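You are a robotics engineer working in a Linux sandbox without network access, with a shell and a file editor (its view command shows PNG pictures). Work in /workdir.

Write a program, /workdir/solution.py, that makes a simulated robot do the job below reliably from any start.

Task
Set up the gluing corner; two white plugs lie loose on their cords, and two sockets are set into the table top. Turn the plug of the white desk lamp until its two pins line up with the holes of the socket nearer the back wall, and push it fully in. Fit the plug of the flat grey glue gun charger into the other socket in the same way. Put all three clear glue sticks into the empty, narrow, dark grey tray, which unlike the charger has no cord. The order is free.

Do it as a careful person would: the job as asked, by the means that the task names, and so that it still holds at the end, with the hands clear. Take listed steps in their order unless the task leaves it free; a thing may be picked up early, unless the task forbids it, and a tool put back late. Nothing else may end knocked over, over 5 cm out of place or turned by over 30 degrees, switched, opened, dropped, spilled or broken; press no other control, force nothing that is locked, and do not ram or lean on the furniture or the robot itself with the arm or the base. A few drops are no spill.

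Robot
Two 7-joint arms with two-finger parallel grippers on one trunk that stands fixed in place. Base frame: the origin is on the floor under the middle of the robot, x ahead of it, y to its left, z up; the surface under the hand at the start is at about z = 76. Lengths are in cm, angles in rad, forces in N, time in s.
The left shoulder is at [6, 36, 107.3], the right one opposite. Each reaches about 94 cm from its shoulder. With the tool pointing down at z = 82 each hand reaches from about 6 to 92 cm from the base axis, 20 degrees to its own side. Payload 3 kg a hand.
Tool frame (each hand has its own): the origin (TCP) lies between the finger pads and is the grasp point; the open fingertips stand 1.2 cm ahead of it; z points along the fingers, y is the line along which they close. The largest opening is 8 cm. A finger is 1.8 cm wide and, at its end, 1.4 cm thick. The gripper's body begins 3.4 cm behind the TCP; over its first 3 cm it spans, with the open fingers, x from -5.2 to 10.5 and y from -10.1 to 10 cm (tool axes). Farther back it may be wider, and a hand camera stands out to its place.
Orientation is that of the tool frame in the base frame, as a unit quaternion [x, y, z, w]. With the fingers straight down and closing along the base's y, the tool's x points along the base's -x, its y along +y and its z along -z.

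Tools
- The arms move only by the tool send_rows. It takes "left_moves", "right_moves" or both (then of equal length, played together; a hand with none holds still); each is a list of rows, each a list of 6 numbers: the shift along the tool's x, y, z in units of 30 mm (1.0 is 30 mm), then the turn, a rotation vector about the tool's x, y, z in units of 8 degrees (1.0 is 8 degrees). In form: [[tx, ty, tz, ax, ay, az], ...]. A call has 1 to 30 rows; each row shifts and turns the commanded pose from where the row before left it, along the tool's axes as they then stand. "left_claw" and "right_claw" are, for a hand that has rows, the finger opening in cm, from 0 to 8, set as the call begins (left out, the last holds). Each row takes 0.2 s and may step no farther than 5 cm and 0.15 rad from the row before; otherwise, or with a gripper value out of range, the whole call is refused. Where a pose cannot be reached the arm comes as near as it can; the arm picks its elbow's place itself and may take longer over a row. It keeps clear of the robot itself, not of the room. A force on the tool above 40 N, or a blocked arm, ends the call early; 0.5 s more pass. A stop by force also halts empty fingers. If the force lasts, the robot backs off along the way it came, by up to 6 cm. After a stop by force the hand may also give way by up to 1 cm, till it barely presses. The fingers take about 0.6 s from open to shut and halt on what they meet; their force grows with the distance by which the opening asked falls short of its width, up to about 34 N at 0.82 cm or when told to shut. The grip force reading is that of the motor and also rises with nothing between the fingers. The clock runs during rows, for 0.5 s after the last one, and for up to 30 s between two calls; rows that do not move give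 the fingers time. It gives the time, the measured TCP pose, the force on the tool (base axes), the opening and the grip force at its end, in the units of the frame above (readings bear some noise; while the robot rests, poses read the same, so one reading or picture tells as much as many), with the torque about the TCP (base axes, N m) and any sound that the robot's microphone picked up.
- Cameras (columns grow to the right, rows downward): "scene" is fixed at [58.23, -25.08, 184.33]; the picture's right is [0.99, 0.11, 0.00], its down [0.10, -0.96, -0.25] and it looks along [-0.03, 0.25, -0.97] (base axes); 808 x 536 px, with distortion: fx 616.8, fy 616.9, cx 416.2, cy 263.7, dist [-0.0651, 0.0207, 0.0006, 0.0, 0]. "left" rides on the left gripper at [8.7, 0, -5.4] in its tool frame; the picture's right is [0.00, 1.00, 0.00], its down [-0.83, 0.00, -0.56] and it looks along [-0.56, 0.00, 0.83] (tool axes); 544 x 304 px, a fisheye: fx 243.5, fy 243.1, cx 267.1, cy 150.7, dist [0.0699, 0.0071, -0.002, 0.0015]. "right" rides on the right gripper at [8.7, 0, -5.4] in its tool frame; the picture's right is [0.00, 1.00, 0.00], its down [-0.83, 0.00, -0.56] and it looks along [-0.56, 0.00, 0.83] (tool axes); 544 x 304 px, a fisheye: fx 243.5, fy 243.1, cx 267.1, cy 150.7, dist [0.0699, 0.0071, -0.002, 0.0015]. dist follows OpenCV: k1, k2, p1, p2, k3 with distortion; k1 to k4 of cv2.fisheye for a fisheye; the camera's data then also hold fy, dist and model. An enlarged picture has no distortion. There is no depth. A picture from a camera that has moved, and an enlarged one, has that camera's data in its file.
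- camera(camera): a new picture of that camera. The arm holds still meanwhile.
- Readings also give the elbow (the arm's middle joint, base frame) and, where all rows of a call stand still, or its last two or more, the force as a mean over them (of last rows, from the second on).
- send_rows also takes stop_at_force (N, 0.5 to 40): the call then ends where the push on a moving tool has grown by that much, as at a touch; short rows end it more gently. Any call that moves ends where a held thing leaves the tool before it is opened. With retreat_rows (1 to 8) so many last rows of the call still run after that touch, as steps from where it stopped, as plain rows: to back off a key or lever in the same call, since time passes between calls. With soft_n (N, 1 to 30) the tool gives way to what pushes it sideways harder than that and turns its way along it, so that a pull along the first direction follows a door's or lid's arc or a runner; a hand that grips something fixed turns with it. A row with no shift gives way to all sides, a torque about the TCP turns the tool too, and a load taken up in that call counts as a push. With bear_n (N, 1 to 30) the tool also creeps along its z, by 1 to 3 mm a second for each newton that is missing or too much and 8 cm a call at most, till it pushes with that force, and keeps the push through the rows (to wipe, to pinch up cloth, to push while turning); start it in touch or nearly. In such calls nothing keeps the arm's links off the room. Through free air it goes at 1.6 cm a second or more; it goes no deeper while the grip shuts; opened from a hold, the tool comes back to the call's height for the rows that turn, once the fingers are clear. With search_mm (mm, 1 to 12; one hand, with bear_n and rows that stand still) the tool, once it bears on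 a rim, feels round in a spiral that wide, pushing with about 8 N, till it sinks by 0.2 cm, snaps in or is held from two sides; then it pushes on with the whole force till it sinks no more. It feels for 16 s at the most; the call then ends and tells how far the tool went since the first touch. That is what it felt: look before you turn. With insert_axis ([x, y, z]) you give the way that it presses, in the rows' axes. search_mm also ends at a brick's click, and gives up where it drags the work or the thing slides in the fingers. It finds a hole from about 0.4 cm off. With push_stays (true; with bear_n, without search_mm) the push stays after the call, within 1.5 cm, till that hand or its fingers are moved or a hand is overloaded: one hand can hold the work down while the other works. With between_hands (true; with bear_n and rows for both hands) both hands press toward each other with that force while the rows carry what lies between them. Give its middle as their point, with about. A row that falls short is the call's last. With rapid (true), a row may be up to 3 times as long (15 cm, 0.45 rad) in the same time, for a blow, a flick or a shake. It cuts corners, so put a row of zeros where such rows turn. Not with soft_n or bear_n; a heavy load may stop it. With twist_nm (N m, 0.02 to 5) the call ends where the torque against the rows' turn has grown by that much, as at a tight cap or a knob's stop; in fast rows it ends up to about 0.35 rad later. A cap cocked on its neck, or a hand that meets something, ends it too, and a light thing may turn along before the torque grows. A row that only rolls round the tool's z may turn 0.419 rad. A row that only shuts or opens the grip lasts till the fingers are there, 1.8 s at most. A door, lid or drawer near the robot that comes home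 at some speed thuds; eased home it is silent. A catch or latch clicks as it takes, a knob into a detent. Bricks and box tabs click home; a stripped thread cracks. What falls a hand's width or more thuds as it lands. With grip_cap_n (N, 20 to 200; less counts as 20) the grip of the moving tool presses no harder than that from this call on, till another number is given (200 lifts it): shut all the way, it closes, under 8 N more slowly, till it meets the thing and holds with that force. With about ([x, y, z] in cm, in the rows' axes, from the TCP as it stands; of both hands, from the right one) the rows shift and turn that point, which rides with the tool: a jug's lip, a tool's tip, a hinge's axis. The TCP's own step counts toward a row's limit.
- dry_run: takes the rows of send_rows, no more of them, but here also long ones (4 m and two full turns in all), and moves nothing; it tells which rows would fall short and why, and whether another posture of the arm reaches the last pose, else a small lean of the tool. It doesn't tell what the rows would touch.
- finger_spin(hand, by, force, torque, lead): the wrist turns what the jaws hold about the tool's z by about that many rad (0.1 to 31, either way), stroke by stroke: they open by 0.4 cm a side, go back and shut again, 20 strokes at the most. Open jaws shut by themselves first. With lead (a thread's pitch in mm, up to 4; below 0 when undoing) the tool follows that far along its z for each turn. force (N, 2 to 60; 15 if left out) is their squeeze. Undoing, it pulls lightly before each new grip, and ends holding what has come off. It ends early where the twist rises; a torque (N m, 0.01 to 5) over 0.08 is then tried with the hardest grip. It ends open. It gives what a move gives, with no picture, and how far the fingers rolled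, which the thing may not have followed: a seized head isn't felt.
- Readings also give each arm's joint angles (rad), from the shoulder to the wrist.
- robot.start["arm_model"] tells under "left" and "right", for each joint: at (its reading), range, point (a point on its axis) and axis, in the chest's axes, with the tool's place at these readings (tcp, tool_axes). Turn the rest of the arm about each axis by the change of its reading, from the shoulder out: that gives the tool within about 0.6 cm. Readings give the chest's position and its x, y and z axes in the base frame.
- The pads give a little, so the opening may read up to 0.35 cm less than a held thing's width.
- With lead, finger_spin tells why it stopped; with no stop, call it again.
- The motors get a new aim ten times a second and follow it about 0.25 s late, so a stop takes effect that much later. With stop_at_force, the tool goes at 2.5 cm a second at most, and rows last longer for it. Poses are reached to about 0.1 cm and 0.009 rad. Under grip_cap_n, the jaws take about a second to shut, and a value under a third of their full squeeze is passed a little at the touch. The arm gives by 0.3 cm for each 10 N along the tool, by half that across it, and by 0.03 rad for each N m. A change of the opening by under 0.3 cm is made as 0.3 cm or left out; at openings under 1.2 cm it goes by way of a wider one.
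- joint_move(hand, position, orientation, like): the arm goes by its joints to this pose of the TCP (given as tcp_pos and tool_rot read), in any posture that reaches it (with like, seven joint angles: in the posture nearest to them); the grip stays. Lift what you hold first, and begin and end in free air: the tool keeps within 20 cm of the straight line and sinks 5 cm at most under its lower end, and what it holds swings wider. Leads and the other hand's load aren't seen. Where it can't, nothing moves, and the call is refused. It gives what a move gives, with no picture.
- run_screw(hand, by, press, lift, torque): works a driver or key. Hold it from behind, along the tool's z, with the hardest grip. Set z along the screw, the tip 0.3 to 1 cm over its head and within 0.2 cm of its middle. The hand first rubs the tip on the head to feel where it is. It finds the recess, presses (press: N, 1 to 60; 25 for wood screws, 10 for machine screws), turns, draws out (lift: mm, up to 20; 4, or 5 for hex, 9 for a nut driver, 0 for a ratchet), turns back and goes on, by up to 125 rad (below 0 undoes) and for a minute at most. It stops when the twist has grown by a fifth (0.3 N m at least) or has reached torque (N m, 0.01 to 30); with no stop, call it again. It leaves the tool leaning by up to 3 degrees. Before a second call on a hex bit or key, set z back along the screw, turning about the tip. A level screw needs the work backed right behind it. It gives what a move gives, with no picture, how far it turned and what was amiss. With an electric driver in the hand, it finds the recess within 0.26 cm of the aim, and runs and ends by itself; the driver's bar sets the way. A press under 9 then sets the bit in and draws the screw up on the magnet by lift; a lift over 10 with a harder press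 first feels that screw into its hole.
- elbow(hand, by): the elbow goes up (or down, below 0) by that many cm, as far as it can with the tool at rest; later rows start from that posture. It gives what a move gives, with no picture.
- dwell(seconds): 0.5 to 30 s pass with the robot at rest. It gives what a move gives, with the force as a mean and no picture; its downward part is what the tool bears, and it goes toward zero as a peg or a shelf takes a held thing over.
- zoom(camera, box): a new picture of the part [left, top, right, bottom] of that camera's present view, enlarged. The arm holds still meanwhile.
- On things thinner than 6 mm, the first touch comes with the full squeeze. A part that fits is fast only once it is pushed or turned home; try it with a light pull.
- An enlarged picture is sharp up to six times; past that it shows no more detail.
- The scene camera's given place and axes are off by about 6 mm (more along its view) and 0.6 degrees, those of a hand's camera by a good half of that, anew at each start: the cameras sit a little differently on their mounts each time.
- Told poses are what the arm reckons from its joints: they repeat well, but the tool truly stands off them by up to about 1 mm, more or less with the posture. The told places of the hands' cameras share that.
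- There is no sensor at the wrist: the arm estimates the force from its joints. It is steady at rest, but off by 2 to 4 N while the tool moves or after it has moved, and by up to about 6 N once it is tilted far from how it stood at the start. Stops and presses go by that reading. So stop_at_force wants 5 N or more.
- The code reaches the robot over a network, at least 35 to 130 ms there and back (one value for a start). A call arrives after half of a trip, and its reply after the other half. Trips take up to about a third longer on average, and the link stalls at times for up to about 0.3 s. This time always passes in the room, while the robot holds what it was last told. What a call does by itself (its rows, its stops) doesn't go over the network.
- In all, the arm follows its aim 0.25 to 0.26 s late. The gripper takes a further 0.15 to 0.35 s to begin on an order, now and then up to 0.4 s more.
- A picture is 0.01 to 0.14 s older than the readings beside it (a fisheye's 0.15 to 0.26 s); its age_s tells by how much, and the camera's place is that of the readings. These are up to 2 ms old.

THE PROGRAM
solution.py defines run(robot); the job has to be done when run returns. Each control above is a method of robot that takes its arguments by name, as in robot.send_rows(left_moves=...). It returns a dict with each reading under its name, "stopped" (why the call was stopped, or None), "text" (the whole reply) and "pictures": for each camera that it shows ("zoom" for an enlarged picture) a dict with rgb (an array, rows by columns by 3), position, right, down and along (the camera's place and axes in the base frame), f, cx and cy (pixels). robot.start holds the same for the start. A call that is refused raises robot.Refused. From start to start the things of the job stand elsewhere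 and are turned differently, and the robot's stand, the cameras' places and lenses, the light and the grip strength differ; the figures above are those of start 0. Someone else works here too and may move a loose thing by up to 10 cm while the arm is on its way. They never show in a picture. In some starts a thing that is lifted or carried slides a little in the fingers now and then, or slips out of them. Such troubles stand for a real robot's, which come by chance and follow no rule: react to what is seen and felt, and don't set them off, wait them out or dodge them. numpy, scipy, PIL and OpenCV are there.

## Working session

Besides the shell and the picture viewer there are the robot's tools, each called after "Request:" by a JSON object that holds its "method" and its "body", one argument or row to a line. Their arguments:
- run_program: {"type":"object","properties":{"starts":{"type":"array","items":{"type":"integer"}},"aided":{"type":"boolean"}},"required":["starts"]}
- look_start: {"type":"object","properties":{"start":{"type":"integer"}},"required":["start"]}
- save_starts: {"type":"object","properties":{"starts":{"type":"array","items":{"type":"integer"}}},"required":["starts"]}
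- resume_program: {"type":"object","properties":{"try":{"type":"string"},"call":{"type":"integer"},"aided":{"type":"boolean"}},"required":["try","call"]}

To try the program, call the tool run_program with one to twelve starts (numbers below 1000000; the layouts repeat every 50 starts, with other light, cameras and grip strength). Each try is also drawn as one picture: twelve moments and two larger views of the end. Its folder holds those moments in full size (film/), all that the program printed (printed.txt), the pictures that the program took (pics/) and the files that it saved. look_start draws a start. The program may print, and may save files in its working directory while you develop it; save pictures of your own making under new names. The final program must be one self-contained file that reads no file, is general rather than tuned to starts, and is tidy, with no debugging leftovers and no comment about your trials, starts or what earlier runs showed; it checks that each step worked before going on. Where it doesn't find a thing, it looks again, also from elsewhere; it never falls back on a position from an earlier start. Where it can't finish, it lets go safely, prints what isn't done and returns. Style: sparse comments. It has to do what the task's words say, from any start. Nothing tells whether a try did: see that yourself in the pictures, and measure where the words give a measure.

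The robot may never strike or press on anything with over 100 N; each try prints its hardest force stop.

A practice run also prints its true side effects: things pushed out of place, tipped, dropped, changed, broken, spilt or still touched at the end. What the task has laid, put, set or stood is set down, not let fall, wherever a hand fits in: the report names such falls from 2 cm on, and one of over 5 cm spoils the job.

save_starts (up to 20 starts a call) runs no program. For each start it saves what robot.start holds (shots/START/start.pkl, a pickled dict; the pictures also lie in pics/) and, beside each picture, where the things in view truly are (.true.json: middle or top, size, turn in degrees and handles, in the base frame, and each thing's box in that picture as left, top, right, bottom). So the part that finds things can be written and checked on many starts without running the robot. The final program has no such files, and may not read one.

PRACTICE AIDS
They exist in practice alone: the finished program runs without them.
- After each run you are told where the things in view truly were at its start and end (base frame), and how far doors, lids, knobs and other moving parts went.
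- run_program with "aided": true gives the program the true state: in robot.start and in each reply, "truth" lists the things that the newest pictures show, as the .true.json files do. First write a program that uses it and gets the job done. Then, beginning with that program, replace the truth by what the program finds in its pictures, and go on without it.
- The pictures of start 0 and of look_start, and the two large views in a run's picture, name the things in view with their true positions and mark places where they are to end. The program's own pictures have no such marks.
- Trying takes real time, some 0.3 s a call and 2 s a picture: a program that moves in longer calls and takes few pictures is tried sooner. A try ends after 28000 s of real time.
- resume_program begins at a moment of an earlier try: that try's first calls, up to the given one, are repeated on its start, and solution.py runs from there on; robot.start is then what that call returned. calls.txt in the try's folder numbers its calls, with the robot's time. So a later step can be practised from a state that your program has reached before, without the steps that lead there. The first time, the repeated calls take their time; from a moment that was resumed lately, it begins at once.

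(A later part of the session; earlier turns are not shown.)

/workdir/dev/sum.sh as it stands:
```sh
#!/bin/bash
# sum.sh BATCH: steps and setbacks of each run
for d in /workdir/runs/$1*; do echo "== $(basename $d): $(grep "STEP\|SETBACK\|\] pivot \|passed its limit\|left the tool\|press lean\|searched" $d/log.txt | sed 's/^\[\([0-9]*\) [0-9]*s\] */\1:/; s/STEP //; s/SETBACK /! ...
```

Request:
{"method": "run_program", "body": {
  "starts": [334,335,336,337,338,339,340,341,342,343,344,345],
  "aided": true
}}

```text
start 334: the program ran to its end; ended at 311 s after 189 calls; force stops 0; side effects: none; picture: runs/021_start334/film.png
truly, at the start (base frame, cm): glue gun charger plug middle [64.9, -13.7, 78.1], turned 101.0 degrees; socket middle [78.8, -27.0, 75.8], turned -136.0 degrees; craft lamp plug middle [84.0, -22.2, 78.1], turned 157.0 degrees; socket middle [92.3, -41.1, 75.8], turned -136.0 degrees; hot glue stick middle [88.5, 41.6, 76.3], turned -131.0 degrees; glue stick tray top [72.6, 8.0, 76.2], turned 154.0 degrees; hot glue stick middle [55.2, -4.2, 76.3], turned 89.0 degrees; hot glue stick middle [70.5, 24.9, 76.3], turned -96.0 degrees; polishing cloth middle [51.1, -50.3, 88.3], its own corners [[51.7, -32.0, 88.3], [33.4, -48.9, 88.3], [50.3, -67.7, 88.3], [68.6, -50.7, 88.4]], 100% lying open; spray paint button middle [74.6, -55.9, 104.4], slid to -0.0 (shut 0.0, open 0.2); silver spray paint middle [74.6, -55.9, 95.8], turned -136.0 degrees; glue stick tray middle [72.6, 8.0, 76.9], turned 154.0 degrees; spray bottle trigger middle [66.5, -62.3, 110.5], turned to -0.0 degrees (shut 0.0, open 20.0); glue gun charger cord middle [73.8, -13.5, 77.3]; spray bottle middle [63.8, -64.9, 101.5], turned -136.0 degrees
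truly, at the end (base frame, cm): glue gun charger plug middle [78.9, -27.0, 77.2], turned -136.0 degrees; socket middle [78.8, -27.0, 75.8], turned -136.0 degrees; craft lamp plug middle [92.3, -41.1, 77.2], turned -136.0 degrees; socket middle [92.3, -41.1, 75.8], turned -136.0 degrees; hot glue stick middle [73.1, 8.9, 76.6], turned 154.0 degrees; glue stick tray top [72.7, 8.2, 76.2], turned 153.0 degrees; hot glue stick middle [72.4, 8.2, 76.6], turned 154.0 degrees; hot glue stick middle [72.2, 7.2, 76.6], turned -27.0 degrees; polishing cloth middle [51.1, -50.3, 88.3], its own corners [[51.7, -32.0, 88.3], [33.4, -48.9, 88.3], [50.3, -67.7, 88.3], [68.6, -50.7, 88.4]], 100% lying open; spray bottle trigger middle [66.5, -62.3, 110.5], turned to -0.0 degrees (shut 0.0, open 20.0); spray bottle middle [63.8, -64.9, 101.5], turned -136.0 degrees; spray paint button middle [74.6, -55.9, 104.4], slid to -0.0 (shut 0.0, open 0.2); silver spray paint middle [74.6, -55.9, 95.8], turned -136.0 degrees; acrylic ice crystal middle [50.5, -77.8, 104.5], turned -172.0 degrees
truly, parts that move: spray paint button slides from 0 (shut) to 2 (open) mm: -0 at the start, -0 to -0 on the way, -0 at the end; spray bottle trigger turns from 0 (shut) to 20 (open) degrees: -0 at the start, -0 to -0 on the way, -0 at the end; top craft chest drawer slides from 0 (shut) to 343 (open) mm: 0 at the start, 0 to 0 on the way, 0 at the end; bottom left findings cabinet drawer slides from 0 (shut) to 125 (open) mm: 0 at the start, 0 to 0 on the way, 0 at the end; glue gun trigger slides from 0 (shut) to 8 (open) mm: -0 at the start, -0 to -0 on the way, -0 at the end; glue gun switch slides from 0 (shut) to 7 (open) mm: 0 at the start, 0 to 0 on the way, 0 at the end; lamp key slides from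 0 (shut) to 2 (open) mm: -0 at the start, -0 to -0 on the way, -0 at the end
Setback (lamp): the pins do not find the holes

start 335: the program ran to its end; ended at 220 s after 138 calls; force stops 0; side effects: none; picture: runs/021_start335/film.png
truly, at the start (base frame, cm): glue gun charger plug middle [45.9, -17.4, 78.1], turned -97.0 degrees; socket middle [67.3, -34.1, 75.8], turned -131.0 degrees; craft lamp plug middle [89.8, -38.8, 78.1], turned -53.0 degrees; socket middle [81.9, -47.0, 75.8], turned -131.0 degrees; hot glue stick middle [67.1, 33.0, 76.3], turned -11.0 degrees; glue stick tray top [60.0, 1.6, 76.2], turned 80.0 degrees; hot glue stick middle [33.6, -9.0, 76.3], turned 11.0 degrees; hot glue stick middle [47.2, 18.5, 76.3], turned -81.0 degrees; glue gun charger middle [57.8, -25.5, 77.0], turned 150.0 degrees; spray paint button middle [65.6, -63.3, 104.4], slid to -0.0 (shut 0.0, open 0.2); silver spray paint middle [65.6, -63.3, 95.8], turned -131.0 degrees; polishing cloth middle [41.6, -59.7, 88.3], its own corners [[40.6, -41.4, 88.3], [23.8, -59.9, 88.3], [42.3, -77.1, 88.3], [59.1, -58.6, 88.4]], 100% lying open; glue gun charger cord middle [45.1, -18.0, 77.4]; glue stick tray middle [60.0, 1.6, 76.9], turned 80.0 degrees; spray bottle trigger middle [58.0, -70.4, 110.5], turned to -0.0 degrees (shut 0.0, open 20.0); spray bottle middle [55.6, -73.1, 101.5], turned -131.0 degrees
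truly, at the end (base frame, cm): glue gun charger plug middle [67.3, -34.1, 77.2], turned 49.0 degrees; socket middle [67.3, -34.1, 75.8], turned -131.0 degrees; craft lamp plug middle [81.9, -47.0, 77.2], turned -131.0 degrees; socket middle [81.9, -47.0, 75.8], turned -131.0 degrees; hot glue stick middle [60.4, 1.3, 76.5], turned -101.0 degrees; glue stick tray top [60.4, 1.5, 76.2], turned 79.0 degrees; hot glue stick middle [58.1, 2.0, 76.5], turned 79.0 degrees; hot glue stick middle [58.9, 1.8, 76.6], turned -101.0 degrees; polishing cloth middle [41.6, -59.7, 88.3], its own corners [[40.6, -41.4, 88.3], [23.8, -59.9, 88.3], [42.3, -77.1, 88.3], [59.1, -58.6, 88.4]], 100% lying open; spray bottle trigger middle [58.0, -70.4, 110.5], turned to -0.0 degrees (shut 0.0, open 20.0); spray paint button middle [65.6, -63.3, 104.4], slid to -0.0 (shut 0.0, open 0.2); spray bottle middle [55.6, -73.1, 101.5], turned -131.0 degrees; silver spray paint middle [65.6, -63.3, 95.8], turned -131.0 degrees; glue gun charger middle [58.9, -38.7, 76.8], turned -71.0 degrees; glue gun charger cord middle [66.2, -42.9, 77.9]; acrylic ice crystal middle [43.4, -87.1, 104.5], turned -167.0 degrees
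truly, parts that move: spray paint button slides from 0 (shut) to 2 (open) mm: -0 at the start, -0 to -0 on the way, -0 at the end; spray bottle trigger turns from 0 (shut) to 20 (open) degrees: -0 at the start, -0 to -0 on the way, -0 at the end; second left findings cabinet drawer slides from 0 (shut) to 125 (open) mm: 0 at the start, 0 to 0 on the way, 0 at the end; glue gun trigger slides from 0 (shut) to 8 (open) mm: -0 at the start, -0 to -0 on the way, -0 at the end; lamp key slides from 0 (shut) to 2 (open) mm: -0 at the start, -0 to -0 on the way, -0 at the end

start 336: the program ran to its end; ended at 249 s after 146 calls; force stops 0; side effects: none; picture: runs/021_start336/film.png
truly, at the start (base frame, cm): glue gun charger plug middle [75.3, -9.7, 78.1], turned -119.0 degrees; socket middle [71.1, -25.4, 75.8], turned -92.0 degrees; craft lamp plug middle [78.0, -23.0, 78.1], turned -97.0 degrees; socket middle [90.6, -25.9, 75.8], turned -92.0 degrees; hot glue stick middle [25.2, 23.7, 76.3], turned -5.0 degrees; glue stick tray top [24.3, 9.5, 76.2], turned -12.0 degrees; hot glue stick middle [28.9, -4.0, 76.3], turned 120.0 degrees; hot glue stick middle [40.3, 3.7, 76.3], turned -2.0 degrees; silicone glue mat middle [56.0, 17.7, 76.1], turned -89.0 degrees; lamp arm middle [83.3, 21.0, 117.2], turned to -60.0 degrees (shut -60.0, open 60.0); glue gun charger cord middle [65.5, -10.9, 77.6]; plain butterfly candle holder middle [85.4, 19.2, 81.4], turned -100.0 degrees; glue gun charger middle [58.6, -7.0, 77.0], turned -92.0 degrees; glue gun trigger middle [36.0, 41.4, 83.6], slid to -0.0 (shut 0.0, open 0.8); short candle glass middle [80.9, 38.9, 79.2], turned -92.0 degrees; cordless glue gun middle [35.9, 39.5, 82.4],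 turned -92.0 degrees
truly, at the end (base frame, cm): glue gun charger plug middle [71.1, -25.3, 77.2], turned -92.0 degrees; socket middle [71.1, -25.4, 75.8], turned -92.0 degrees; craft lamp plug middle [90.6, -25.9, 77.2], turned -91.0 degrees; socket middle [90.6, -25.9, 75.8], turned -92.0 degrees; hot glue stick middle [24.6, 9.1, 76.5], turned -10.0 degrees; glue stick tray top [24.3, 9.9, 76.2], turned -12.0 degrees; hot glue stick middle [24.5, 9.9, 76.5], turned 170.0 degrees; hot glue stick middle [24.5, 9.5, 77.1], turned -10.0 degrees; glue gun trigger middle [36.0, 41.4, 83.6], slid to -0.0 (shut 0.0, open 0.8); cordless glue gun middle [35.9, 39.5, 82.4], turned -92.0 degrees; three-stone rhinestone strip middle [51.0, 57.5, 76.1], turned -146.0 degrees; jewelled butterfly candle holder middle [58.2, 52.4, 77.8], turned 152.0 degrees; four-stone rhinestone strip middle [54.2, 58.2, 76.1], turned 104.0 degrees; four-stone rhinestone strip middle [54.7, 58.5, 76.1], turned 102.0 degrees; four-stone rhinestone strip middle [53.6, 60.2, 76.1], turned 104.0 degrees; four-stone rhinestone strip middle [54.2, 60.5, 76.1], turned 106.0 degrees
truly, parts that move: lamp arm turns from -60 (shut) to 60 (open) degrees: -60 at the start, -60 to -60 on the way, -60 at the end; glue gun trigger slides from 0 (shut) to 8 (open) mm: -0 at the start, -0 to -0 on the way, -0 at the end; spray paint button slides from 0 (shut) to 2 (open) mm: -0 at the start, -0 to -0 on the way, -0 at the end; lamp key slides from 0 (shut) to 2 (open) mm: -0 at the start, -0 to -0 on the way, -0 at the end
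Setback (sticks): the arm met something on its way

start 337: the program ran to its end; ended at 323 s after 211 calls; force stops 0; side effects: none; picture: runs/021_start337/film.png
truly, at the start (base frame, cm): glue gun charger plug middle [83.4, -13.7, 78.1], turned -163.0 degrees; socket middle [73.2, -24.8, 75.8], turned -131.0 degrees; craft lamp plug middle [83.2, -31.4, 78.1], turned -108.0 degrees; socket middle [88.0, -37.5, 75.8], turned -131.0 degrees; hot glue stick middle [58.7, 36.5, 76.3], turned -112.0 degrees; glue stick tray top [52.8, 20.0, 76.2], turned 144.0 degrees; hot glue stick middle [38.9, 10.4, 76.3], turned 4.0 degrees; hot glue stick middle [53.6, 26.9, 76.3], turned -37.0 degrees; polishing cloth middle [47.9, -50.8, 88.3], its own corners [[46.6, -32.5, 88.3], [30.1, -51.2, 88.3], [48.8, -68.1, 88.3], [65.3, -49.5, 88.4]], 100% lying open; glue stick tray middle [52.8, 20.0, 76.9], turned 144.0 degrees; spray paint button middle [71.9, -54.0, 104.4], slid to -0.0 (shut 0.0, open 0.2); silver spray paint middle [71.9, -54.0, 95.8], turned -131.0 degrees; spray bottle trigger middle [64.4, -61.2, 110.5], turned to -0.0 degrees (shut 0.0, open 20.0); glue gun charger middle [64.2, -0.8, 77.0], turned -44.0 degrees; spray bottle middle [62.0, -64.0, 101.5], turned -131.0 degrees; glue gun charger cord middle [76.8, -6.4, 77.1]
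truly, at the end (base frame, cm): glue gun charger plug middle [73.2, -24.8, 77.2], turned -131.0 degrees; socket middle [73.2, -24.8, 75.8], turned -131.0 degrees; craft lamp plug middle [88.0, -37.5, 77.2], turned -130.0 degrees; socket middle [88.0, -37.5, 75.8], turned -131.0 degrees; hot glue stick middle [52.9, 18.9, 76.5], turned -34.0 degrees; glue stick tray top [53.1, 20.2, 76.2], turned 144.0 degrees; hot glue stick middle [53.4, 20.7, 76.6], turned -35.0 degrees; hot glue stick middle [53.1, 19.9, 76.6], turned -34.0 degrees; polishing cloth middle [47.9, -50.8, 88.3], its own corners [[46.6, -32.5, 88.3], [30.1, -51.2, 88.3], [48.8, -68.1, 88.3], [65.3, -49.5, 88.4]], 100% lying open; spray bottle trigger middle [64.4, -61.2, 110.5], turned to -0.0 degrees (shut 0.0, open 20.0); spray bottle middle [62.0, -64.0, 101.5], turned -131.0 degrees; acrylic ice crystal middle [50.1, -78.2, 104.5], turned -166.0 degrees; spray paint button middle [71.9, -54.0, 104.4], slid to -0.0 (shut 0.0, open 0.2); thread spool middle [50.2, -78.2, 98.6], turned 29.0 degrees; silver spray paint middle [71.9, -54.0, 95.8], turned -131.0 degrees; second left findings cabinet drawer middle [52.4, -80.0, 105.5], slid to 0.0 (shut 0.0, open 12.5)
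truly, parts that move: spray paint button slides from 0 (shut) to 2 (open) mm: -0 at the start, -0 to -0 on the way, -0 at the end; spray bottle trigger turns from 0 (shut) to 20 (open) degrees: -0 at the start, -0 to -0 on the way, -0 at the end; second left findings cabinet drawer slides from 0 (shut) to 125 (open) mm: 0 at the start, 0 to 0 on the way, 0 at the end; top left findings cabinet drawer slides from 0 (shut) to 125 (open) mm: 0 at the start, 0 to 0 on the way, 0 at the end; third left findings cabinet drawer slides from 0 (shut) to 125 (open) mm: 0 at the start, 0 to 0 on the way, 0 at the end; lamp key slides from 0 (shut) to 2 (open) mm: -0 at the start, -0 to -0 on the way, -0 at the end
Setback (sticks): the thing keeps moving
Setback (sticks): the glue stick is not where it was

start 338: the program ran to its end; ended at 574 s after 321 calls; force stops 0; side effects: task lamp plug was not pressed home; picture: runs/021_start338/film.png
truly, at the start (base frame, cm): glue gun charger plug middle [84.0, -14.4, 78.1], turned 97.0 degrees; socket middle [74.7, -25.7, 75.8], turned -129.0 degrees; craft lamp plug middle [86.9, -6.8, 78.1], turned 37.0 degrees; socket middle [90.0, -37.8, 75.8], turned -129.0 degrees; hot glue stick middle [65.7, 24.1, 76.3], turned -175.0 degrees; glue stick tray top [62.8, 9.6, 76.2], turned 51.0 degrees; hot glue stick middle [52.7, -11.4, 76.3], turned 10.0 degrees; hot glue stick middle [53.5, 28.9, 76.3], turned -158.0 degrees; polishing cloth middle [50.4, -52.5, 88.3], its own corners [[48.5, -34.3, 88.3], [32.6, -53.5, 88.3], [51.9, -69.8, 88.3], [67.8, -50.5, 88.4]], 100% lying open; spray paint button middle [74.5, -54.9, 104.4], slid to -0.0 (shut 0.0, open 0.2); silver spray paint middle [74.5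, -54.9, 95.8], turned -129.0 degrees; spray bottle middle [65.0, -65.2, 101.5], turned -129.0 degrees; glue stick tray middle [62.8, 9.6, 76.9], turned 51.0 degrees; glue gun trigger middle [86.7, 48.7, 83.6], slid to -0.0 (shut 0.0, open 0.8); silicone glue mat middle [88.5, 17.8, 76.1], turned -126.0 degrees; cordless glue gun middle [85.5, 47.3, 82.4], turned -129.0 degrees
truly, at the end (base frame, cm): glue gun charger plug middle [78.5, -21.0, 78.1], turned 61.0 degrees; socket middle [74.7, -25.7, 75.8], turned -129.0 degrees; craft lamp plug middle [80.4, -26.6, 78.4], turned 7.0 degrees; socket middle [90.0, -37.8, 75.8], turned -129.0 degrees; hot glue stick middle [62.2, 9.9, 76.6], turned -129.0 degrees; glue stick tray top [63.1, 9.4, 76.2], turned 51.0 degrees; hot glue stick middle [63.9, 8.5, 76.6], turned 53.0 degrees; hot glue stick middle [61.8, 10.7, 76.6], turned -129.0 degrees; polishing cloth middle [50.4, -52.5, 88.3], its own corners [[48.5, -34.3, 88.3], [32.6, -53.5, 88.3], [51.9, -69.8, 88.3], [67.8, -50.5, 88.4]], 100% lying open; spray bottle middle [65.0, -65.2, 101.5], turned -129.0 degrees; glue stick tray middle [63.1, 9.4, 76.9], turned 51.0 degrees; spray paint button middle [74.5, -54.9, 104.4], slid to -0.0 (shut 0.0, open 0.2); thread spool middle [53.7, -79.8, 98.6], turned 31.0 degrees; silver spray paint middle [74.5, -54.9, 95.8], turned -129.0 degrees; second left findings cabinet drawer middle [55.9, -81.6, 105.5], slid to 0.0 (shut 0.0, open 12.5); top craft chest drawer middle [40.2, -68.5, 74.9], slid to 0.0 (shut 0.0, open 34.3)
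truly, parts that move: spray paint button slides from 0 (shut) to 2 (open) mm: -0 at the start, -0 to -0 on the way, -0 at the end; glue gun trigger slides from 0 (shut) to 8 (open) mm: -0 at the start, -0 to -0 on the way, -0 at the end; lamp key slides from 0 (shut) to 2 (open) mm: -0 at the start, -0 to -0 on the way, -0 at the end; top craft chest drawer slides from 0 (shut) to 343 (open) mm: 0 at the start, 0 to 0 on the way, 0 at the end; bottom left findings cabinet drawer slides from 0 (shut) to 125 (open) mm: 0 at the start, 0 to 0 on the way, 0 at the end; bottom second findings cabinet drawer slides from 0 (shut) to 125 (open) mm: 0 at the start, 0 to 0 on the way, 0 at the end; second left findings cabinet drawer slides from 0 (shut) to 125 (open) mm: 0 at the start, 0 to 0 on the way, 0 at the end
Setback (lamp): the thing cannot be carried there in this grasp
Setback (charger): the thing slipped or was held back
Setback (lamp): the plug is not squarely in the fingers
Setback (lamp): the plug is not squarely in the fingers
Setback (lamp): the plug is not squarely in the fingers
Setback (charger): the thing keeps moving
Setback (lamp): the thing keeps moving
Setback (charger): the plug is not where it was
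Setback (lamp): the plug is not squarely in the fingers
Setback (charger): no grasp was found
Setback (charger): no grasp was found
Setback (charger): no grasp was found
Not done: the lamp's plug is not in its socket
Not done: the charger's plug is not in its socket

start 339: the program ran to its end; ended at 834 s after 467 calls; force stops 1, the hardest at 40 N; side effects: none; picture: runs/021_start339/film.png
truly, at the start (base frame, cm): glue gun charger plug middle [74.1, -3.1, 78.1], turned 97.0 degrees; socket middle [72.2, -23.2, 75.8], turned -92.0 degrees; craft lamp plug middle [82.2, -24.2, 78.2], turned -123.0 degrees; socket middle [91.7, -23.9, 75.8], turned -92.0 degrees; hot glue stick middle [28.2, 24.6, 76.3], turned -165.0 degrees; glue stick tray top [31.5, 15.8, 76.2], turned -10.0 degrees; hot glue stick middle [39.8, -11.4, 76.3], turned -30.0 degrees; hot glue stick middle [26.7, 5.5, 76.3], turned 152.0 degrees; silicone glue mat middle [57.5, 20.0, 76.1], turned -90.0 degrees; glue gun switch middle [37.9, 45.8, 89.1], slid to 0.0 (shut 0.0, open 0.7); cordless glue gun middle [37.7, 42.0, 82.4], turned -92.0 degrees; glue stick tray middle [31.5, 15.8, 76.9], turned -10.0 degrees; lamp arm middle [84.9, 23.0, 117.2], turned to -60.0 degrees (shut -60.0, open 60.0); polishing cloth middle [68.5, -59.2, 88.3], its own corners [[56.2, -45.7, 88.3], [54.9, -70.6, 88.3], [80.0, -72.2, 88.3], [81.4, -47.3, 88.4]], 100% lying open; craft lamp cord middle [85.1, -15.9, 76.7]; spray paint button middle [89.4, -46.9, 104.4], slid to -0.0 (shut 0.0, open 0.2)
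truly, at the end (base frame, cm): glue gun charger plug middle [72.3, -23.2, 77.2], turned 88.0 degrees; socket middle [72.2, -23.2, 75.8], turned -92.0 degrees; craft lamp plug middle [91.7, -24.0, 77.2], turned -92.0 degrees; socket middle [91.7, -23.9, 75.8], turned -92.0 degrees; hot glue stick middle [31.3, 15.3, 76.5], turned 170.0 degrees; glue stick tray top [31.6, 16.1, 76.2], turned -10.0 degrees; hot glue stick middle [31.7, 16.6, 76.5], turned -13.0 degrees; hot glue stick middle [31.7, 16.0, 76.8], turned 169.0 degrees; cordless glue gun middle [37.7, 42.0, 82.4], turned -92.0 degrees; three-stone rhinestone strip middle [52.9, 59.8, 76.1], turned -146.0 degrees; jewelled butterfly candle holder middle [60.1, 54.6, 77.8], turned 152.0 degrees; polishing cloth middle [68.5, -59.2, 88.3], its own corners [[56.2, -45.7, 88.3], [54.9, -70.6, 88.3], [80.0, -72.2, 88.3], [81.4, -47.3, 88.4]], 100% lying open; four-stone rhinestone strip middle [56.1, 60.5, 76.1], turned 104.0 degrees; four-stone rhinestone strip middle [56.6, 60.8, 76.1], turned 102.0 degrees; four-stone rhinestone strip middle [55.6, 62.5, 76.1], turned 104.0 degrees; four-stone rhinestone strip middle [57.1, 60.9, 76.1], turned 101.0 degrees
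truly, parts that move: glue gun switch slides from 0 (shut) to 7 (open) mm: 0 at the start, 0 to 0 on the way, 0 at the end; lamp arm turns from -60 (shut) to 60 (open) degrees: -60 at the start, -60 to -60 on the way, -60 at the end; spray paint button slides from 0 (shut) to 2 (open) mm: -0 at the start, -0 to -0 on the way, -0 at the end; lamp key slides from 0 (shut) to 2 (open) mm: -0 at the start, -0 to -0 on the way, -0 at the end; glue gun trigger slides from 0 (shut) to 8 (open) mm: -0 at the start, -0 to -0 on the way, -0 at the end
Setback (lamp): the pins do not find the holes
Setback (lamp): the pins do not find the holes
Setback (lamp): the pins do not find the holes
Setback (lamp): the pins do not find the holes

start 340: the program ran to its end; ended at 247 s after 149 calls; force stops 0; side effects: none; picture: runs/021_start340/film.png
truly, at the start (base frame, cm): glue gun charger plug middle [50.2, -21.8, 78.1], turned -143.0 degrees; socket middle [75.1, -21.1, 75.8], turned -90.0 degrees; craft lamp plug middle [79.6, -14.2, 78.1], turned -129.0 degrees; socket middle [94.6, -20.9, 75.8], turned -90.0 degrees; hot glue stick middle [44.3, 6.0, 76.3], turned -2.0 degrees; glue stick tray top [46.0, -4.9, 76.2], turned 35.0 degrees; hot glue stick middle [26.8, -6.0, 76.3], turned -44.0 degrees; hot glue stick middle [33.0, 5.0, 76.3], turned 49.0 degrees; silicone glue mat middle [58.4, 21.4, 76.1], turned -87.0 degrees; polishing cloth middle [73.1, -57.2, 88.3], its own corners [[60.2, -44.3, 88.3], [60.0, -69.2, 88.3], [85.2, -69.7, 88.3], [85.4, -44.8, 88.4]], 100% lying open; glue gun charger middle [60.8, -3.0, 77.0], turned -147.0 degrees; glue gun charger cord middle [50.8, -13.6, 76.9]; lamp arm middle [85.6, 25.7, 117.2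], turned to -60.0 degrees (shut -60.0, open 60.0); glue stick tray middle [46.0, -4.9, 76.9], turned 35.0 degrees; spray paint button middle [93.3, -43.9, 104.4], slid to -0.0 (shut 0.0, open 0.2); silver spray paint middle [93.3, -43.9, 95.8], turned -90.0 degrees
truly, at the end (base frame, cm): glue gun charger plug middle [75.1, -21.1, 77.2], turned -90.0 degrees; socket middle [75.1, -21.1, 75.8], turned -90.0 degrees; craft lamp plug middle [94.6, -20.9, 77.2], turned -89.0 degrees; socket middle [94.6, -20.9, 75.8], turned -90.0 degrees; hot glue stick middle [46.4, -5.4, 76.6], turned 33.0 degrees; glue stick tray top [45.8, -4.7, 76.2], turned 34.0 degrees; hot glue stick middle [45.3, -4.2, 76.6], turned 34.0 degrees; hot glue stick middle [44.5, -2.8, 76.5], turned 34.0 degrees; glue gun trigger middle [37.6, 44.3, 83.6], slid to -0.0 (shut 0.0, open 0.8); cordless glue gun middle [37.6, 42.4, 82.4], turned -90.0 degrees; three-stone rhinestone strip middle [52.0, 61.0, 76.1], turned -143.0 degrees; jewelled butterfly candle holder middle [59.4, 56.1, 77.8], turned 154.0 degrees; four-stone rhinestone strip middle [55.1, 61.8, 76.1], turned 106.0 degrees; four-stone rhinestone strip middle [54.5, 63.8, 76.1], turned 106.0 degrees; four-stone rhinestone strip middle [55.0, 64.1, 76.1], turned 108.0 degrees; three-stone rhinestone strip middle [53.9, 65.6, 76.1], turned 113.0 degrees
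truly, parts that move: lamp arm turns from -60 (shut) to 60 (open) degrees: -60 at the start, -60 to -60 on the way, -60 at the end; spray paint button slides from 0 (shut) to 2 (open) mm: -0 at the start, -0 to -0 on the way, -0 at the end; lamp key slides from 0 (shut) to 2 (open) mm: -0 at the start, -0 to -0 on the way, -0 at the end; glue gun trigger slides from 0 (shut) to 8 (open) mm: -0 at the start, -0 to -0 on the way, -0 at the end; glue gun switch slides from 0 (shut) to 7 (open) mm: 0 at the start, 0 to 0 on the way, 0 at the end

start 341: the program ran to its end; ended at 341 s after 210 calls; force stops 0; side effects: gun dock tipped; picture: runs/021_start341/film.png
truly, at the start (base frame, cm): glue gun charger plug middle [37.6, -17.0, 78.1], turned 144.0 degrees; socket middle [67.8, -34.1, 75.8], turned -129.0 degrees; craft lamp plug middle [79.6, -38.2, 78.1], turned -125.0 degrees; socket middle [83.0, -46.2, 75.8], turned -129.0 degrees; hot glue stick middle [62.2, 11.4, 76.3], turned -85.0 degrees; glue stick tray top [55.7, -1.5, 76.2], turned 100.0 degrees; hot glue stick middle [42.1, -11.5, 76.3], turned 113.0 degrees; hot glue stick middle [59.0, 23.5, 76.3], turned 54.0 degrees; polishing cloth middle [43.4, -60.8, 88.3], its own corners [[41.5, -42.6, 88.3], [25.6, -61.9, 88.3], [44.9, -78.1, 88.3], [60.8, -58.9, 88.4]], 100% lying open; glue gun charger middle [54.5, -22.4, 77.0], turned 153.0 degrees; glue gun charger cord middle [42.7, -16.8, 77.1]; glue stick tray middle [55.7, -1.5, 76.9], turned 100.0 degrees; spray paint button middle [67.5, -63.3, 104.4], slid to -0.0 (shut 0.0, open 0.2); silver spray paint middle [67.5, -63.3, 95.8], turned -129.0 degrees; spray bottle trigger middle [60.2, -70.7, 110.5], turned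 to -0.0 degrees (shut 0.0, open 20.0); spray bottle middle [57.9, -73.6, 101.5], turned -129.0 degrees
truly, at the end (base frame, cm): glue gun charger plug middle [67.8, -34.0, 77.8], turned 51.0 degrees; socket middle [67.8, -34.1, 75.8], turned -129.0 degrees; craft lamp plug middle [83.0, -46.2, 77.2], turned -129.0 degrees; socket middle [83.0, -46.2, 75.8], turned -129.0 degrees; hot glue stick middle [57.3, -1.3, 76.6], turned -78.0 degrees; glue stick tray top [56.2, -1.4, 76.2], turned 100.0 degrees; hot glue stick middle [55.7, -1.3, 76.5], turned 96.0 degrees; hot glue stick middle [54.2, -1.7, 76.6], turned 100.0 degrees; glue gun charger middle [66.3, -25.0, 79.8], turned -103.0 degrees; glue gun charger cord middle [67.2, -35.1, 78.1]; craft lamp cord middle [83.7, -38.5, 76.8]; lamp key middle [92.5, -21.8, 78.0], slid to -0.0 (shut 0.0, open 0.2); craft lamp middle [96.3, -24.8, 95.9], turned -129.0 degrees; spray paint button middle [67.5, -63.3, 104.4], slid to -0.0 (shut 0.0, open 0.2); silver spray paint middle [67.5, -63.3, 95.8], turned -129.0 degrees; glue stick tray middle [56.2, -1.4, 76.9], turned 100.0 degrees
truly, parts that move: spray paint button slides from 0 (shut) to 2 (open) mm: -0 at the start, -0 to -0 on the way, -0 at the end; spray bottle trigger turns from 0 (shut) to 20 (open) degrees: -0 at the start, -0 to -0 on the way, -0 at the end; lamp key slides from 0 (shut) to 2 (open) mm: -0 at the start, -0 to -0 on the way, -0 at the end; second left findings cabinet drawer slides from 0 (shut) to 125 (open) mm: 0 at the start, 0 to 0 on the way, 0 at the end; glue gun trigger slides from 0 (shut) to 8 (open) mm: -0 at the start, -0 to -0 on the way, -0 at the end; glue gun switch slides from 0 (shut) to 7 (open) mm: 0 at the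 start, 0 to 0 on the way, 0 at the end
Setback (sticks): the fingers came down on something
Setback (charger): the plug does not go fully in
Not done: the charger's plug is not in its socket

start 342: the program ran to its end; ended at 234 s after 153 calls; force stops 0; side effects: none; picture: runs/021_start342/film.png
truly, at the start (base frame, cm): glue gun charger plug middle [73.6, -12.2, 78.1], turned -44.0 degrees; socket middle [74.5, -20.7, 75.8], turned -94.0 degrees; craft lamp plug middle [77.8, 0.5, 78.1], turned 76.0 degrees; socket middle [93.9, -22.0, 75.8], turned -94.0 degrees; hot glue stick middle [40.5, 24.2, 76.3], turned -83.0 degrees; glue stick tray top [39.1, 1.0, 76.2], turned -81.0 degrees; hot glue stick middle [51.2, -13.7, 76.3], turned -113.0 degrees; hot glue stick middle [30.0, 1.8, 76.3], turned -117.0 degrees; polishing cloth middle [69.7, -56.6, 88.3], its own corners [[57.8, -42.7, 88.3], [55.7, -67.5, 88.3], [80.9, -69.9, 88.3], [82.9, -45.1, 88.4]], 100% lying open; silicone glue mat middle [61.0, 22.9, 76.1], turned -91.0 degrees; glue gun charger middle [56.1, -1.0, 77.0], turned -62.0 degrees; lamp arm middle [88.4, 25.2, 117.2], turned to -60.0 degrees (shut -60.0, open 60.0); glue gun charger cord middle [65.9, -11.9, 76.9]; glue stick tray middle [39.1, 1.0, 76.9], turned -81.0 degrees; spray paint button middle [90.9, -44.8, 104.4], slid to -0.0 (shut 0.0, open 0.2); silver spray paint middle [90.9, -44.8, 95.8], turned -94.0 degrees
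truly, at the end (base frame, cm): glue gun charger plug middle [74.5, -20.7, 77.2], turned -94.0 degrees; socket middle [74.5, -20.7, 75.8], turned -94.0 degrees; craft lamp plug middle [93.9, -22.0, 77.2], turned 86.0 degrees; socket middle [93.9, -22.0, 75.8], turned -94.0 degrees; hot glue stick middle [39.5, 1.2, 76.6], turned -82.0 degrees; glue stick tray top [39.5, 1.0, 76.2], turned -81.0 degrees; hot glue stick middle [38.5, 0.5, 76.6], turned -81.0 degrees; hot glue stick middle [40.6, 0.8, 76.6], turned -82.0 degrees; glue gun switch middle [42.1, 49.3, 89.1], slid to 0.0 (shut 0.0, open 0.7); cordless glue gun middle [41.8, 45.5, 82.4], turned -94.0 degrees; jewelled butterfly candle holder middle [64.6, 57.5, 77.8], turned 150.0 degrees; large rhinestone sheet middle [63.9, 67.3, 76.0], turned -76.0 degrees; polishing cloth middle [69.7, -56.6, 88.3], its own corners [[57.8, -42.7, 88.3], [55.7, -67.5, 88.3], [80.9, -69.9, 88.3], [82.9, -45.1, 88.4]], 100% lying open; silicone glue mat middle [61.0, 22.9, 76.1], turned -91.0 degrees
truly, parts that move: lamp arm turns from -60 (shut) to 60 (open) degrees: -60 at the start, -60 to -60 on the way, -60 at the end; spray paint button slides from 0 (shut) to 2 (open) mm: -0 at the start, -0 to -0 on the way, -0 at the end; lamp key slides from 0 (shut) to 2 (open) mm: -0 at the start, -0 to -0 on the way, -0 at the end; glue gun switch slides from 0 (shut) to 7 (open) mm: 0 at the start, 0 to 0 on the way, 0 at the end

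start 343: the program ran to its end; ended at 383 s after 227 calls; force stops 0; side effects: none; picture: runs/021_start343/film.png
truly, at the start (base frame, cm): glue gun charger plug middle [83.9, -17.1, 78.1], turned 15.0 degrees; socket middle [76.0, -23.4, 75.8], turned -96.0 degrees; craft lamp plug middle [79.7, -10.5, 78.1], turned -1.0 degrees; socket middle [95.4, -25.6, 75.8], turned -96.0 degrees; hot glue stick middle [36.6, 29.9, 76.3], turned 62.0 degrees; glue stick tray top [45.1, -3.0, 76.2], turned 14.0 degrees; hot glue stick middle [48.6, -24.3, 76.3], turned 84.0 degrees; hot glue stick middle [33.5, 4.4, 76.3], turned -103.0 degrees; silicone glue mat middle [64.6, 20.7, 76.1], turned -94.0 degrees; glue gun switch middle [46.9, 47.9, 89.1], slid to 0.0 (shut 0.0, open 0.7); cordless glue gun middle [46.4, 44.1, 82.4], turned -96.0 degrees; lamp arm middle [92.0, 21.7, 117.2], turned to -60.0 degrees (shut -60.0, open 60.0); glue stick tray middle [45.1, -3.0, 76.9], turned 14.0 degrees; polishing cloth middle [69.6, -59.1, 88.3], its own corners [[58.3, -44.6, 88.3], [55.1, -69.4, 88.3], [80.1, -72.9, 88.3], [83.3, -48.2, 88.4]], 100% lying open; glue gun charger cord middle [86.3, -16.4, 79.5]
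truly, at the end (base frame, cm): glue gun charger plug middle [92.0, -17.8, 77.7], turned 71.0 degrees; socket middle [76.0, -23.4, 75.8], turned -96.0 degrees; craft lamp plug middle [95.4, -25.6, 77.2], turned 84.0 degrees; socket middle [95.4, -25.6, 75.8], turned -96.0 degrees; hot glue stick middle [45.8, -5.3, 76.6], turned 14.0 degrees; glue stick tray top [45.1, -3.2, 76.2], turned 14.0 degrees; hot glue stick middle [45.0, -3.2, 76.6], turned 14.0 degrees; hot glue stick middle [44.9, -2.3, 76.6], turned -165.0 degrees; glue gun switch middle [46.9, 47.9, 89.1], slid to 0.0 (shut 0.0, open 0.7); cordless glue gun middle [46.4, 44.1, 82.4], turned -96.0 degrees; polishing cloth middle [69.6, -59.1, 88.3], its own corners [[58.3, -44.6, 88.3], [55.1, -69.4, 88.3], [80.1, -72.9, 88.3], [83.3, -48.2, 88.4]], 100% lying open; jewelled butterfly candle holder middle [69.7, 55.1, 77.8], turned 148.0 degrees
truly, parts that move: glue gun switch slides from 0 (shut) to 7 (open) mm: 0 at the start, 0 to 0 on the way, 0 at the end; lamp arm turns from -60 (shut) to 60 (open) degrees: -60 at the start, -60 to -60 on the way, -60 at the end; lamp key slides from 0 (shut) to 2 (open) mm: -0 at the start, -0 to -0 on the way, -0 at the end
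Setback (sticks): the arm met something on its way
Setback (charger): the plug is not where it was
Setback (charger): no grasp was found
Setback (charger): no grasp was found
Setback (charger): no grasp was found
Setback (charger): no grasp was found
Setback (charger): no grasp was found
Not done: the charger's plug is not in its socket

start 344: the program ran to its end; ended at 329 s after 198 calls; force stops 0; side effects: none; picture: runs/021_start344/film.png
truly, at the start (base frame, cm): glue gun charger plug middle [65.0, -15.7, 78.1], turned 150.0 degrees; socket middle [73.6, -34.4, 75.8], turned -132.0 degrees; craft lamp plug middle [95.0, -37.6, 78.1], turned 152.0 degrees; socket middle [88.1, -47.4, 75.8], turned -132.0 degrees; hot glue stick middle [68.5, 32.4, 76.3], turned 175.0 degrees; glue stick tray top [66.5, 1.8, 76.2], turned -18.0 degrees; hot glue stick middle [44.9, 5.6, 76.3], turned 114.0 degrees; hot glue stick middle [63.0, 17.5, 76.3], turned 135.0 degrees; polishing cloth middle [47.7, -59.8, 88.3], its own corners [[46.9, -41.5, 88.3], [30.0, -59.9, 88.3], [48.4, -77.2, 88.3], [65.2, -58.8, 88.4]], 100% lying open; glue gun charger cord middle [69.4, -9.2, 77.7]; glue stick tray middle [66.5, 1.8, 76.9], turned -18.0 degrees; glue gun charger middle [75.5, -0.6, 78.3], turned -152.0 degrees; silver spray paint middle [71.7, -63.5, 95.8], turned -132.0 degrees; spray paint button middle [71.7, -63.5, 104.4], slid to -0.0 (shut 0.0, open 0.2); glue gun switch middle [90.9, 40.7, 89.1], slid to 0.0 (shut 0.0, open 0.7); glue gun trigger middle [89.6, 39.2, 83.6], slid to -0.0 (shut 0.0, open 0.8)
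truly, at the end (base frame, cm): glue gun charger plug middle [73.6, -34.4, 77.2], turned -132.0 degrees; socket middle [73.6, -34.4, 75.8], turned -132.0 degrees; craft lamp plug middle [88.1, -47.4, 77.2], turned 49.0 degrees; socket middle [88.1, -47.4, 75.8], turned -132.0 degrees; hot glue stick middle [65.8, 0.8, 76.6], turned 159.0 degrees; glue stick tray top [66.4, 2.7, 76.2], turned -23.0 degrees; hot glue stick middle [66.4, 2.6, 76.6], turned 157.0 degrees; hot glue stick middle [66.8, 4.0, 76.6], turned 165.0 degrees; polishing cloth middle [47.7, -59.8, 88.3], its own corners [[46.9, -41.5, 88.3], [30.0, -59.9, 88.3], [48.4, -77.2, 88.3], [65.2, -58.8, 88.4]], 100% lying open; glue gun charger cord middle [69.4, -27.7, 77.0]; spray paint button middle [71.7, -63.5, 104.4], slid to -0.0 (shut 0.0, open 0.2); spray bottle trigger middle [64.1, -70.6, 110.5], turned to -0.0 degrees (shut 0.0, open 20.0); silver spray paint middle [71.7, -63.5, 95.8], turned -132.0 degrees; glue gun charger middle [69.8, -17.5, 77.0], turned -128.0 degrees
truly, parts that move: spray paint button slides from 0 (shut) to 2 (open) mm: -0 at the start, -0 to -0 on the way, -0 at the end; glue gun switch slides from 0 (shut) to 7 (open) mm: 0 at the start, 0 to 0 on the way, 0 at the end; glue gun trigger slides from 0 (shut) to 8 (open) mm: -0 at the start, -0 to -0 on the way, -0 at the end; spray bottle trigger turns from 0 (shut) to 20 (open) degrees: -0 at the start, -0 to -0 on the way, -0 at the end; top craft chest drawer slides from 0 (shut) to 343 (open) mm: 0 at the start, 0 to 0 on the way, 0 at the end; second left findings cabinet drawer slides from 0 (shut) to 125 (open) mm: 0 at the start, 0 to 0 on the way, 0 at the end; third left findings cabinet drawer slides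 from 0 (shut) to 125 (open) mm: 0 at the start, 0 to 0 on the way, 0 at the end; lamp key slides from 0 (shut) to 2 (open) mm: -0 at the start, -0 to -0 on the way, -0 at the end
Setback (lamp): the fingers came down on something

start 345: the program ran to its end; ended at 1127 s after 661 calls; force stops 1, the hardest at 67 N; side effects: none; picture: runs/021_start345/film.png
truly, at the start (base frame, cm): glue gun charger plug middle [73.8, -46.8, 78.1], turned 30.0 degrees; socket middle [67.0, -41.7, 75.8], turned -131.0 degrees; craft lamp plug middle [92.2, -46.8, 78.1], turned -62.0 degrees; socket middle [81.7, -54.4, 75.8], turned -131.0 degrees; hot glue stick middle [66.3, 18.4, 76.3], turned 131.0 degrees; glue stick tray top [56.9, -7.4, 76.2], turned 174.0 degrees; hot glue stick middle [49.9, -20.9, 76.3], turned -69.0 degrees; hot glue stick middle [47.8, -1.0, 76.3], turned 51.0 degrees; polishing cloth middle [41.6, -67.5, 88.3], its own corners [[40.4, -49.2, 88.3], [23.8, -67.9, 88.3], [42.5, -84.9, 88.3], [59.1, -66.3, 88.4]], 100% lying open; glue stick tray middle [56.9, -7.4, 76.9], turned 174.0 degrees; silver spray paint middle [65.6, -70.8, 95.8], turned -131.0 degrees; silicone glue mat middle [82.4, 1.2, 76.1], turned -128.0 degrees; spray bottle middle [55.7, -80.8, 101.5], turned -131.0 degrees; glue gun charger cord middle [74.4, -43.9, 77.3]; glue gun charger middle [69.6, -29.2, 77.0], turned -75.0 degrees; glue gun switch middle [83.1, 33.7, 89.1], slid to 0.0 (shut 0.0, open 0.7)
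truly, at the end (base frame, cm): glue gun charger plug middle [67.0, -41.7, 77.2], turned -131.0 degrees; socket middle [67.0, -41.7, 75.8], turned -131.0 degrees; craft lamp plug middle [81.7, -54.4, 77.2], turned -131.0 degrees; socket middle [81.7, -54.4, 75.8], turned -131.0 degrees; hot glue stick middle [56.4, -8.7, 76.6], turned 174.0 degrees; glue stick tray top [57.0, -6.6, 76.2], turned 174.0 degrees; hot glue stick middle [57.2, -4.3, 76.5], turned -6.0 degrees; hot glue stick middle [56.9, -6.8, 76.6], turned -6.0 degrees; polishing cloth middle [41.6, -67.5, 88.3], its own corners [[40.4, -49.2, 88.3], [23.8, -67.9, 88.3], [42.5, -84.9, 88.3], [59.1, -66.3, 88.4]], 100% lying open; silicone glue mat middle [82.4, 1.2, 76.1], turned -128.0 degrees; glue stick tray middle [57.0, -6.6, 76.9], turned 174.0 degrees; glue gun switch middle [83.1, 33.7, 89.1], slid to 0.0 (shut 0.0, open 0.7); spray bottle middle [55.7, -80.8, 101.5], turned -131.0 degrees; cordless glue gun middle [80.7, 30.8, 82.4], turned -131.0 degrees; lamp arm middle [105.7, -13.4, 117.2], turned to -60.0 degrees (shut -60.0, open 60.0); silver spray paint middle [65.6, -70.8, 95.8], turned -131.0 degrees
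truly, parts that move: glue gun switch slides from 0 (shut) to 7 (open) mm: 0 at the start, 0 to 0 on the way, 0 at the end; lamp key slides from 0 (shut) to 2 (open) mm: -0 at the start, -0 to -0 on the way, -0 at the end; lamp arm turns from -60 (shut) to 60 (open) degrees: -60 at the start, -60 to -60 on the way, -60 at the end; top craft chest drawer slides from 0 (shut) to 343 (open) mm: 0 at the start, 0 to 0 on the way, 0 at the end; glue gun trigger slides from 0 (shut) to 8 (open) mm: -0 at the start, -0 to -0 on the way, -0 at the end
Setback (lamp): the plug is not where it was
Setback (lamp): no grasp was found
Setback (lamp): no grasp was found
Setback (charger): the plug does not go fully in
Setback (charger): the plug does not go fully in
Setback (charger): the plug does not go fully in
Setback (charger): the plug does not go fully in
Setback (lamp): no grasp was found
Setback (lamp): no grasp was found
Setback (lamp): no grasp was found
Not done: the lamp's plug is not in its socket
```

```bash
cd /workdir && dev/sum.sh 021
```

```text
== 021_start334: 16:sticks 62:lamp 70:pivot 82:pivot 89:pivot 96:pivot 103:pivot 109:!the pins do not find the holes 120:charger 155:lamp 
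== 021_start335: 16:sticks 62:lamp 99:charger 
== 021_start336: 17:sticks 32:!the arm met something on its way 42:lamp 79:charger 114:sticks 
== 021_start337: 19:sticks 53:!the thing keeps moving 62:lamp 121:charger 129:pivot 151:press 175:sticks 198:sticks 200:!the glue stick is not where it was 
== 021_start338: 17:sticks 66:lamp 81:!the thing cannot be carried there in this grasp 97:charger 106:SLIP 106:!the thing slipped or was held back 120:lamp 125:!the plug is not squarely in the fingers 139:lamp 144:!the plug is not squarely in the fingers 164:lamp 169:!the plug is not squarely in the fingers 184:charger 192:!the thing keeps moving 202:lamp 210:!the thing keeps moving 221:charger 225:!the plug is not where it was 240:lamp 245:!the plug is not squarely in the fingers 259:charger 284:charger 284:!no grasp was found 294:charger 294:!no grasp was found 304:charger 304:!no grasp was found 320:searched (-62 8) True 
Not done: the lamp's plug is not in its socket
Not done: the charger's plug is not in its socket
== 021_start339: 17:sticks 64:lamp 72:pivot 80:pivot 94:pivot 101:pivot 108:pivot 114:!the pins do not find the holes 128:charger 166:lamp 174:pivot 186:pivot 198:pivot 205:pivot 211:!the pins do not find the holes 225:lamp 233:pivot 236:40N 240:pivot 293:!the pins do not find the holes 311:lamp 319:pivot 359:pivot 380:!the pins do not find the holes 400:searched (-62 8) False 406:searched (-62 40) False 411:searched (-38 40) False 417:searched (-38 8) True 417:lamp 443:press 
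== 021_start340: 17:sticks 63:lamp 90:press 113:charger 
== 021_start341: 18:sticks 35:!the fingers came down on something 46:lamp 85:charger 113:press 126:!the plug does not go fully in 137:sticks 182:searched (-62 8) False 190:searched (-62 40) False 197:searched (-38 40) False 205:searched (-38 8) False 209:searched (-14 10) False 
Not done: the charger's plug is not in its socket
== 021_start342: 21:sticks 72:lamp 112:charger 
== 021_start343: 19:sticks 71:lamp 79:pivot 107:press 134:sticks 135:!the arm met something on its way 147:charger 150:!the plug is not where it was 163:charger 163:!no grasp was found 175:charger 175:!no grasp was found 192:charger 192:!no grasp was found 203:charger 203:!no grasp was found 215:charger 215:!no grasp was found 
Not done: the charger's plug is not in its socket
== 021_start344: 20:sticks 72:lamp 79:!the fingers came down on something 94:charger 133:lamp 156:lamp 
== 021_start345: 19:sticks 69:lamp 89:lamp 137:charger 181:searched (-62 8) True 181:lamp 183:!the plug is not where it was 200:searched (-62 8) False 206:searched (-62 40) False 213:searched (-38 8) False 217:searched (-14 10) True 217:lamp 217:!no grasp was found 234:searched (-62 8) False 241:searched (-62 40) False 249:searched (-38 8) False 253:searched (-14 10) True 253:lamp 253:!no grasp was found 275:searched (-62 8) False 281:searched (-62 40) False 286:searched (-38 40) True 286:charger 316:press 324:67N 327:!the plug does not go fully in 337:charger 364:press 380:!the plug does not go fully in 390:charger 416:press 430:!the plug does not go fully in 445:charger 475:press 490:!the plug does not go fully in 500:charger 545:searched (-62 8) False 552:searched (-62 40) False 558:searched (-38 40) True 558:lamp 558:!no grasp was found 574:searched (-62 8) False 581:searched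 (-62 40) False 587:searched (-38 40) False 594:searched (-38 8) False 598:searched (-14 10) True 598:lamp 598:!no grasp was found 616:searched (-62 8) False 623:searched (-62 40) False 629:searched (-38 40) True 629:lamp 629:!no grasp was found 647:searched (-62 8) False 654:searched (-62 40) False 660:searched (-38 40) True 
Not done: the lamp's plug is not in its socket
```

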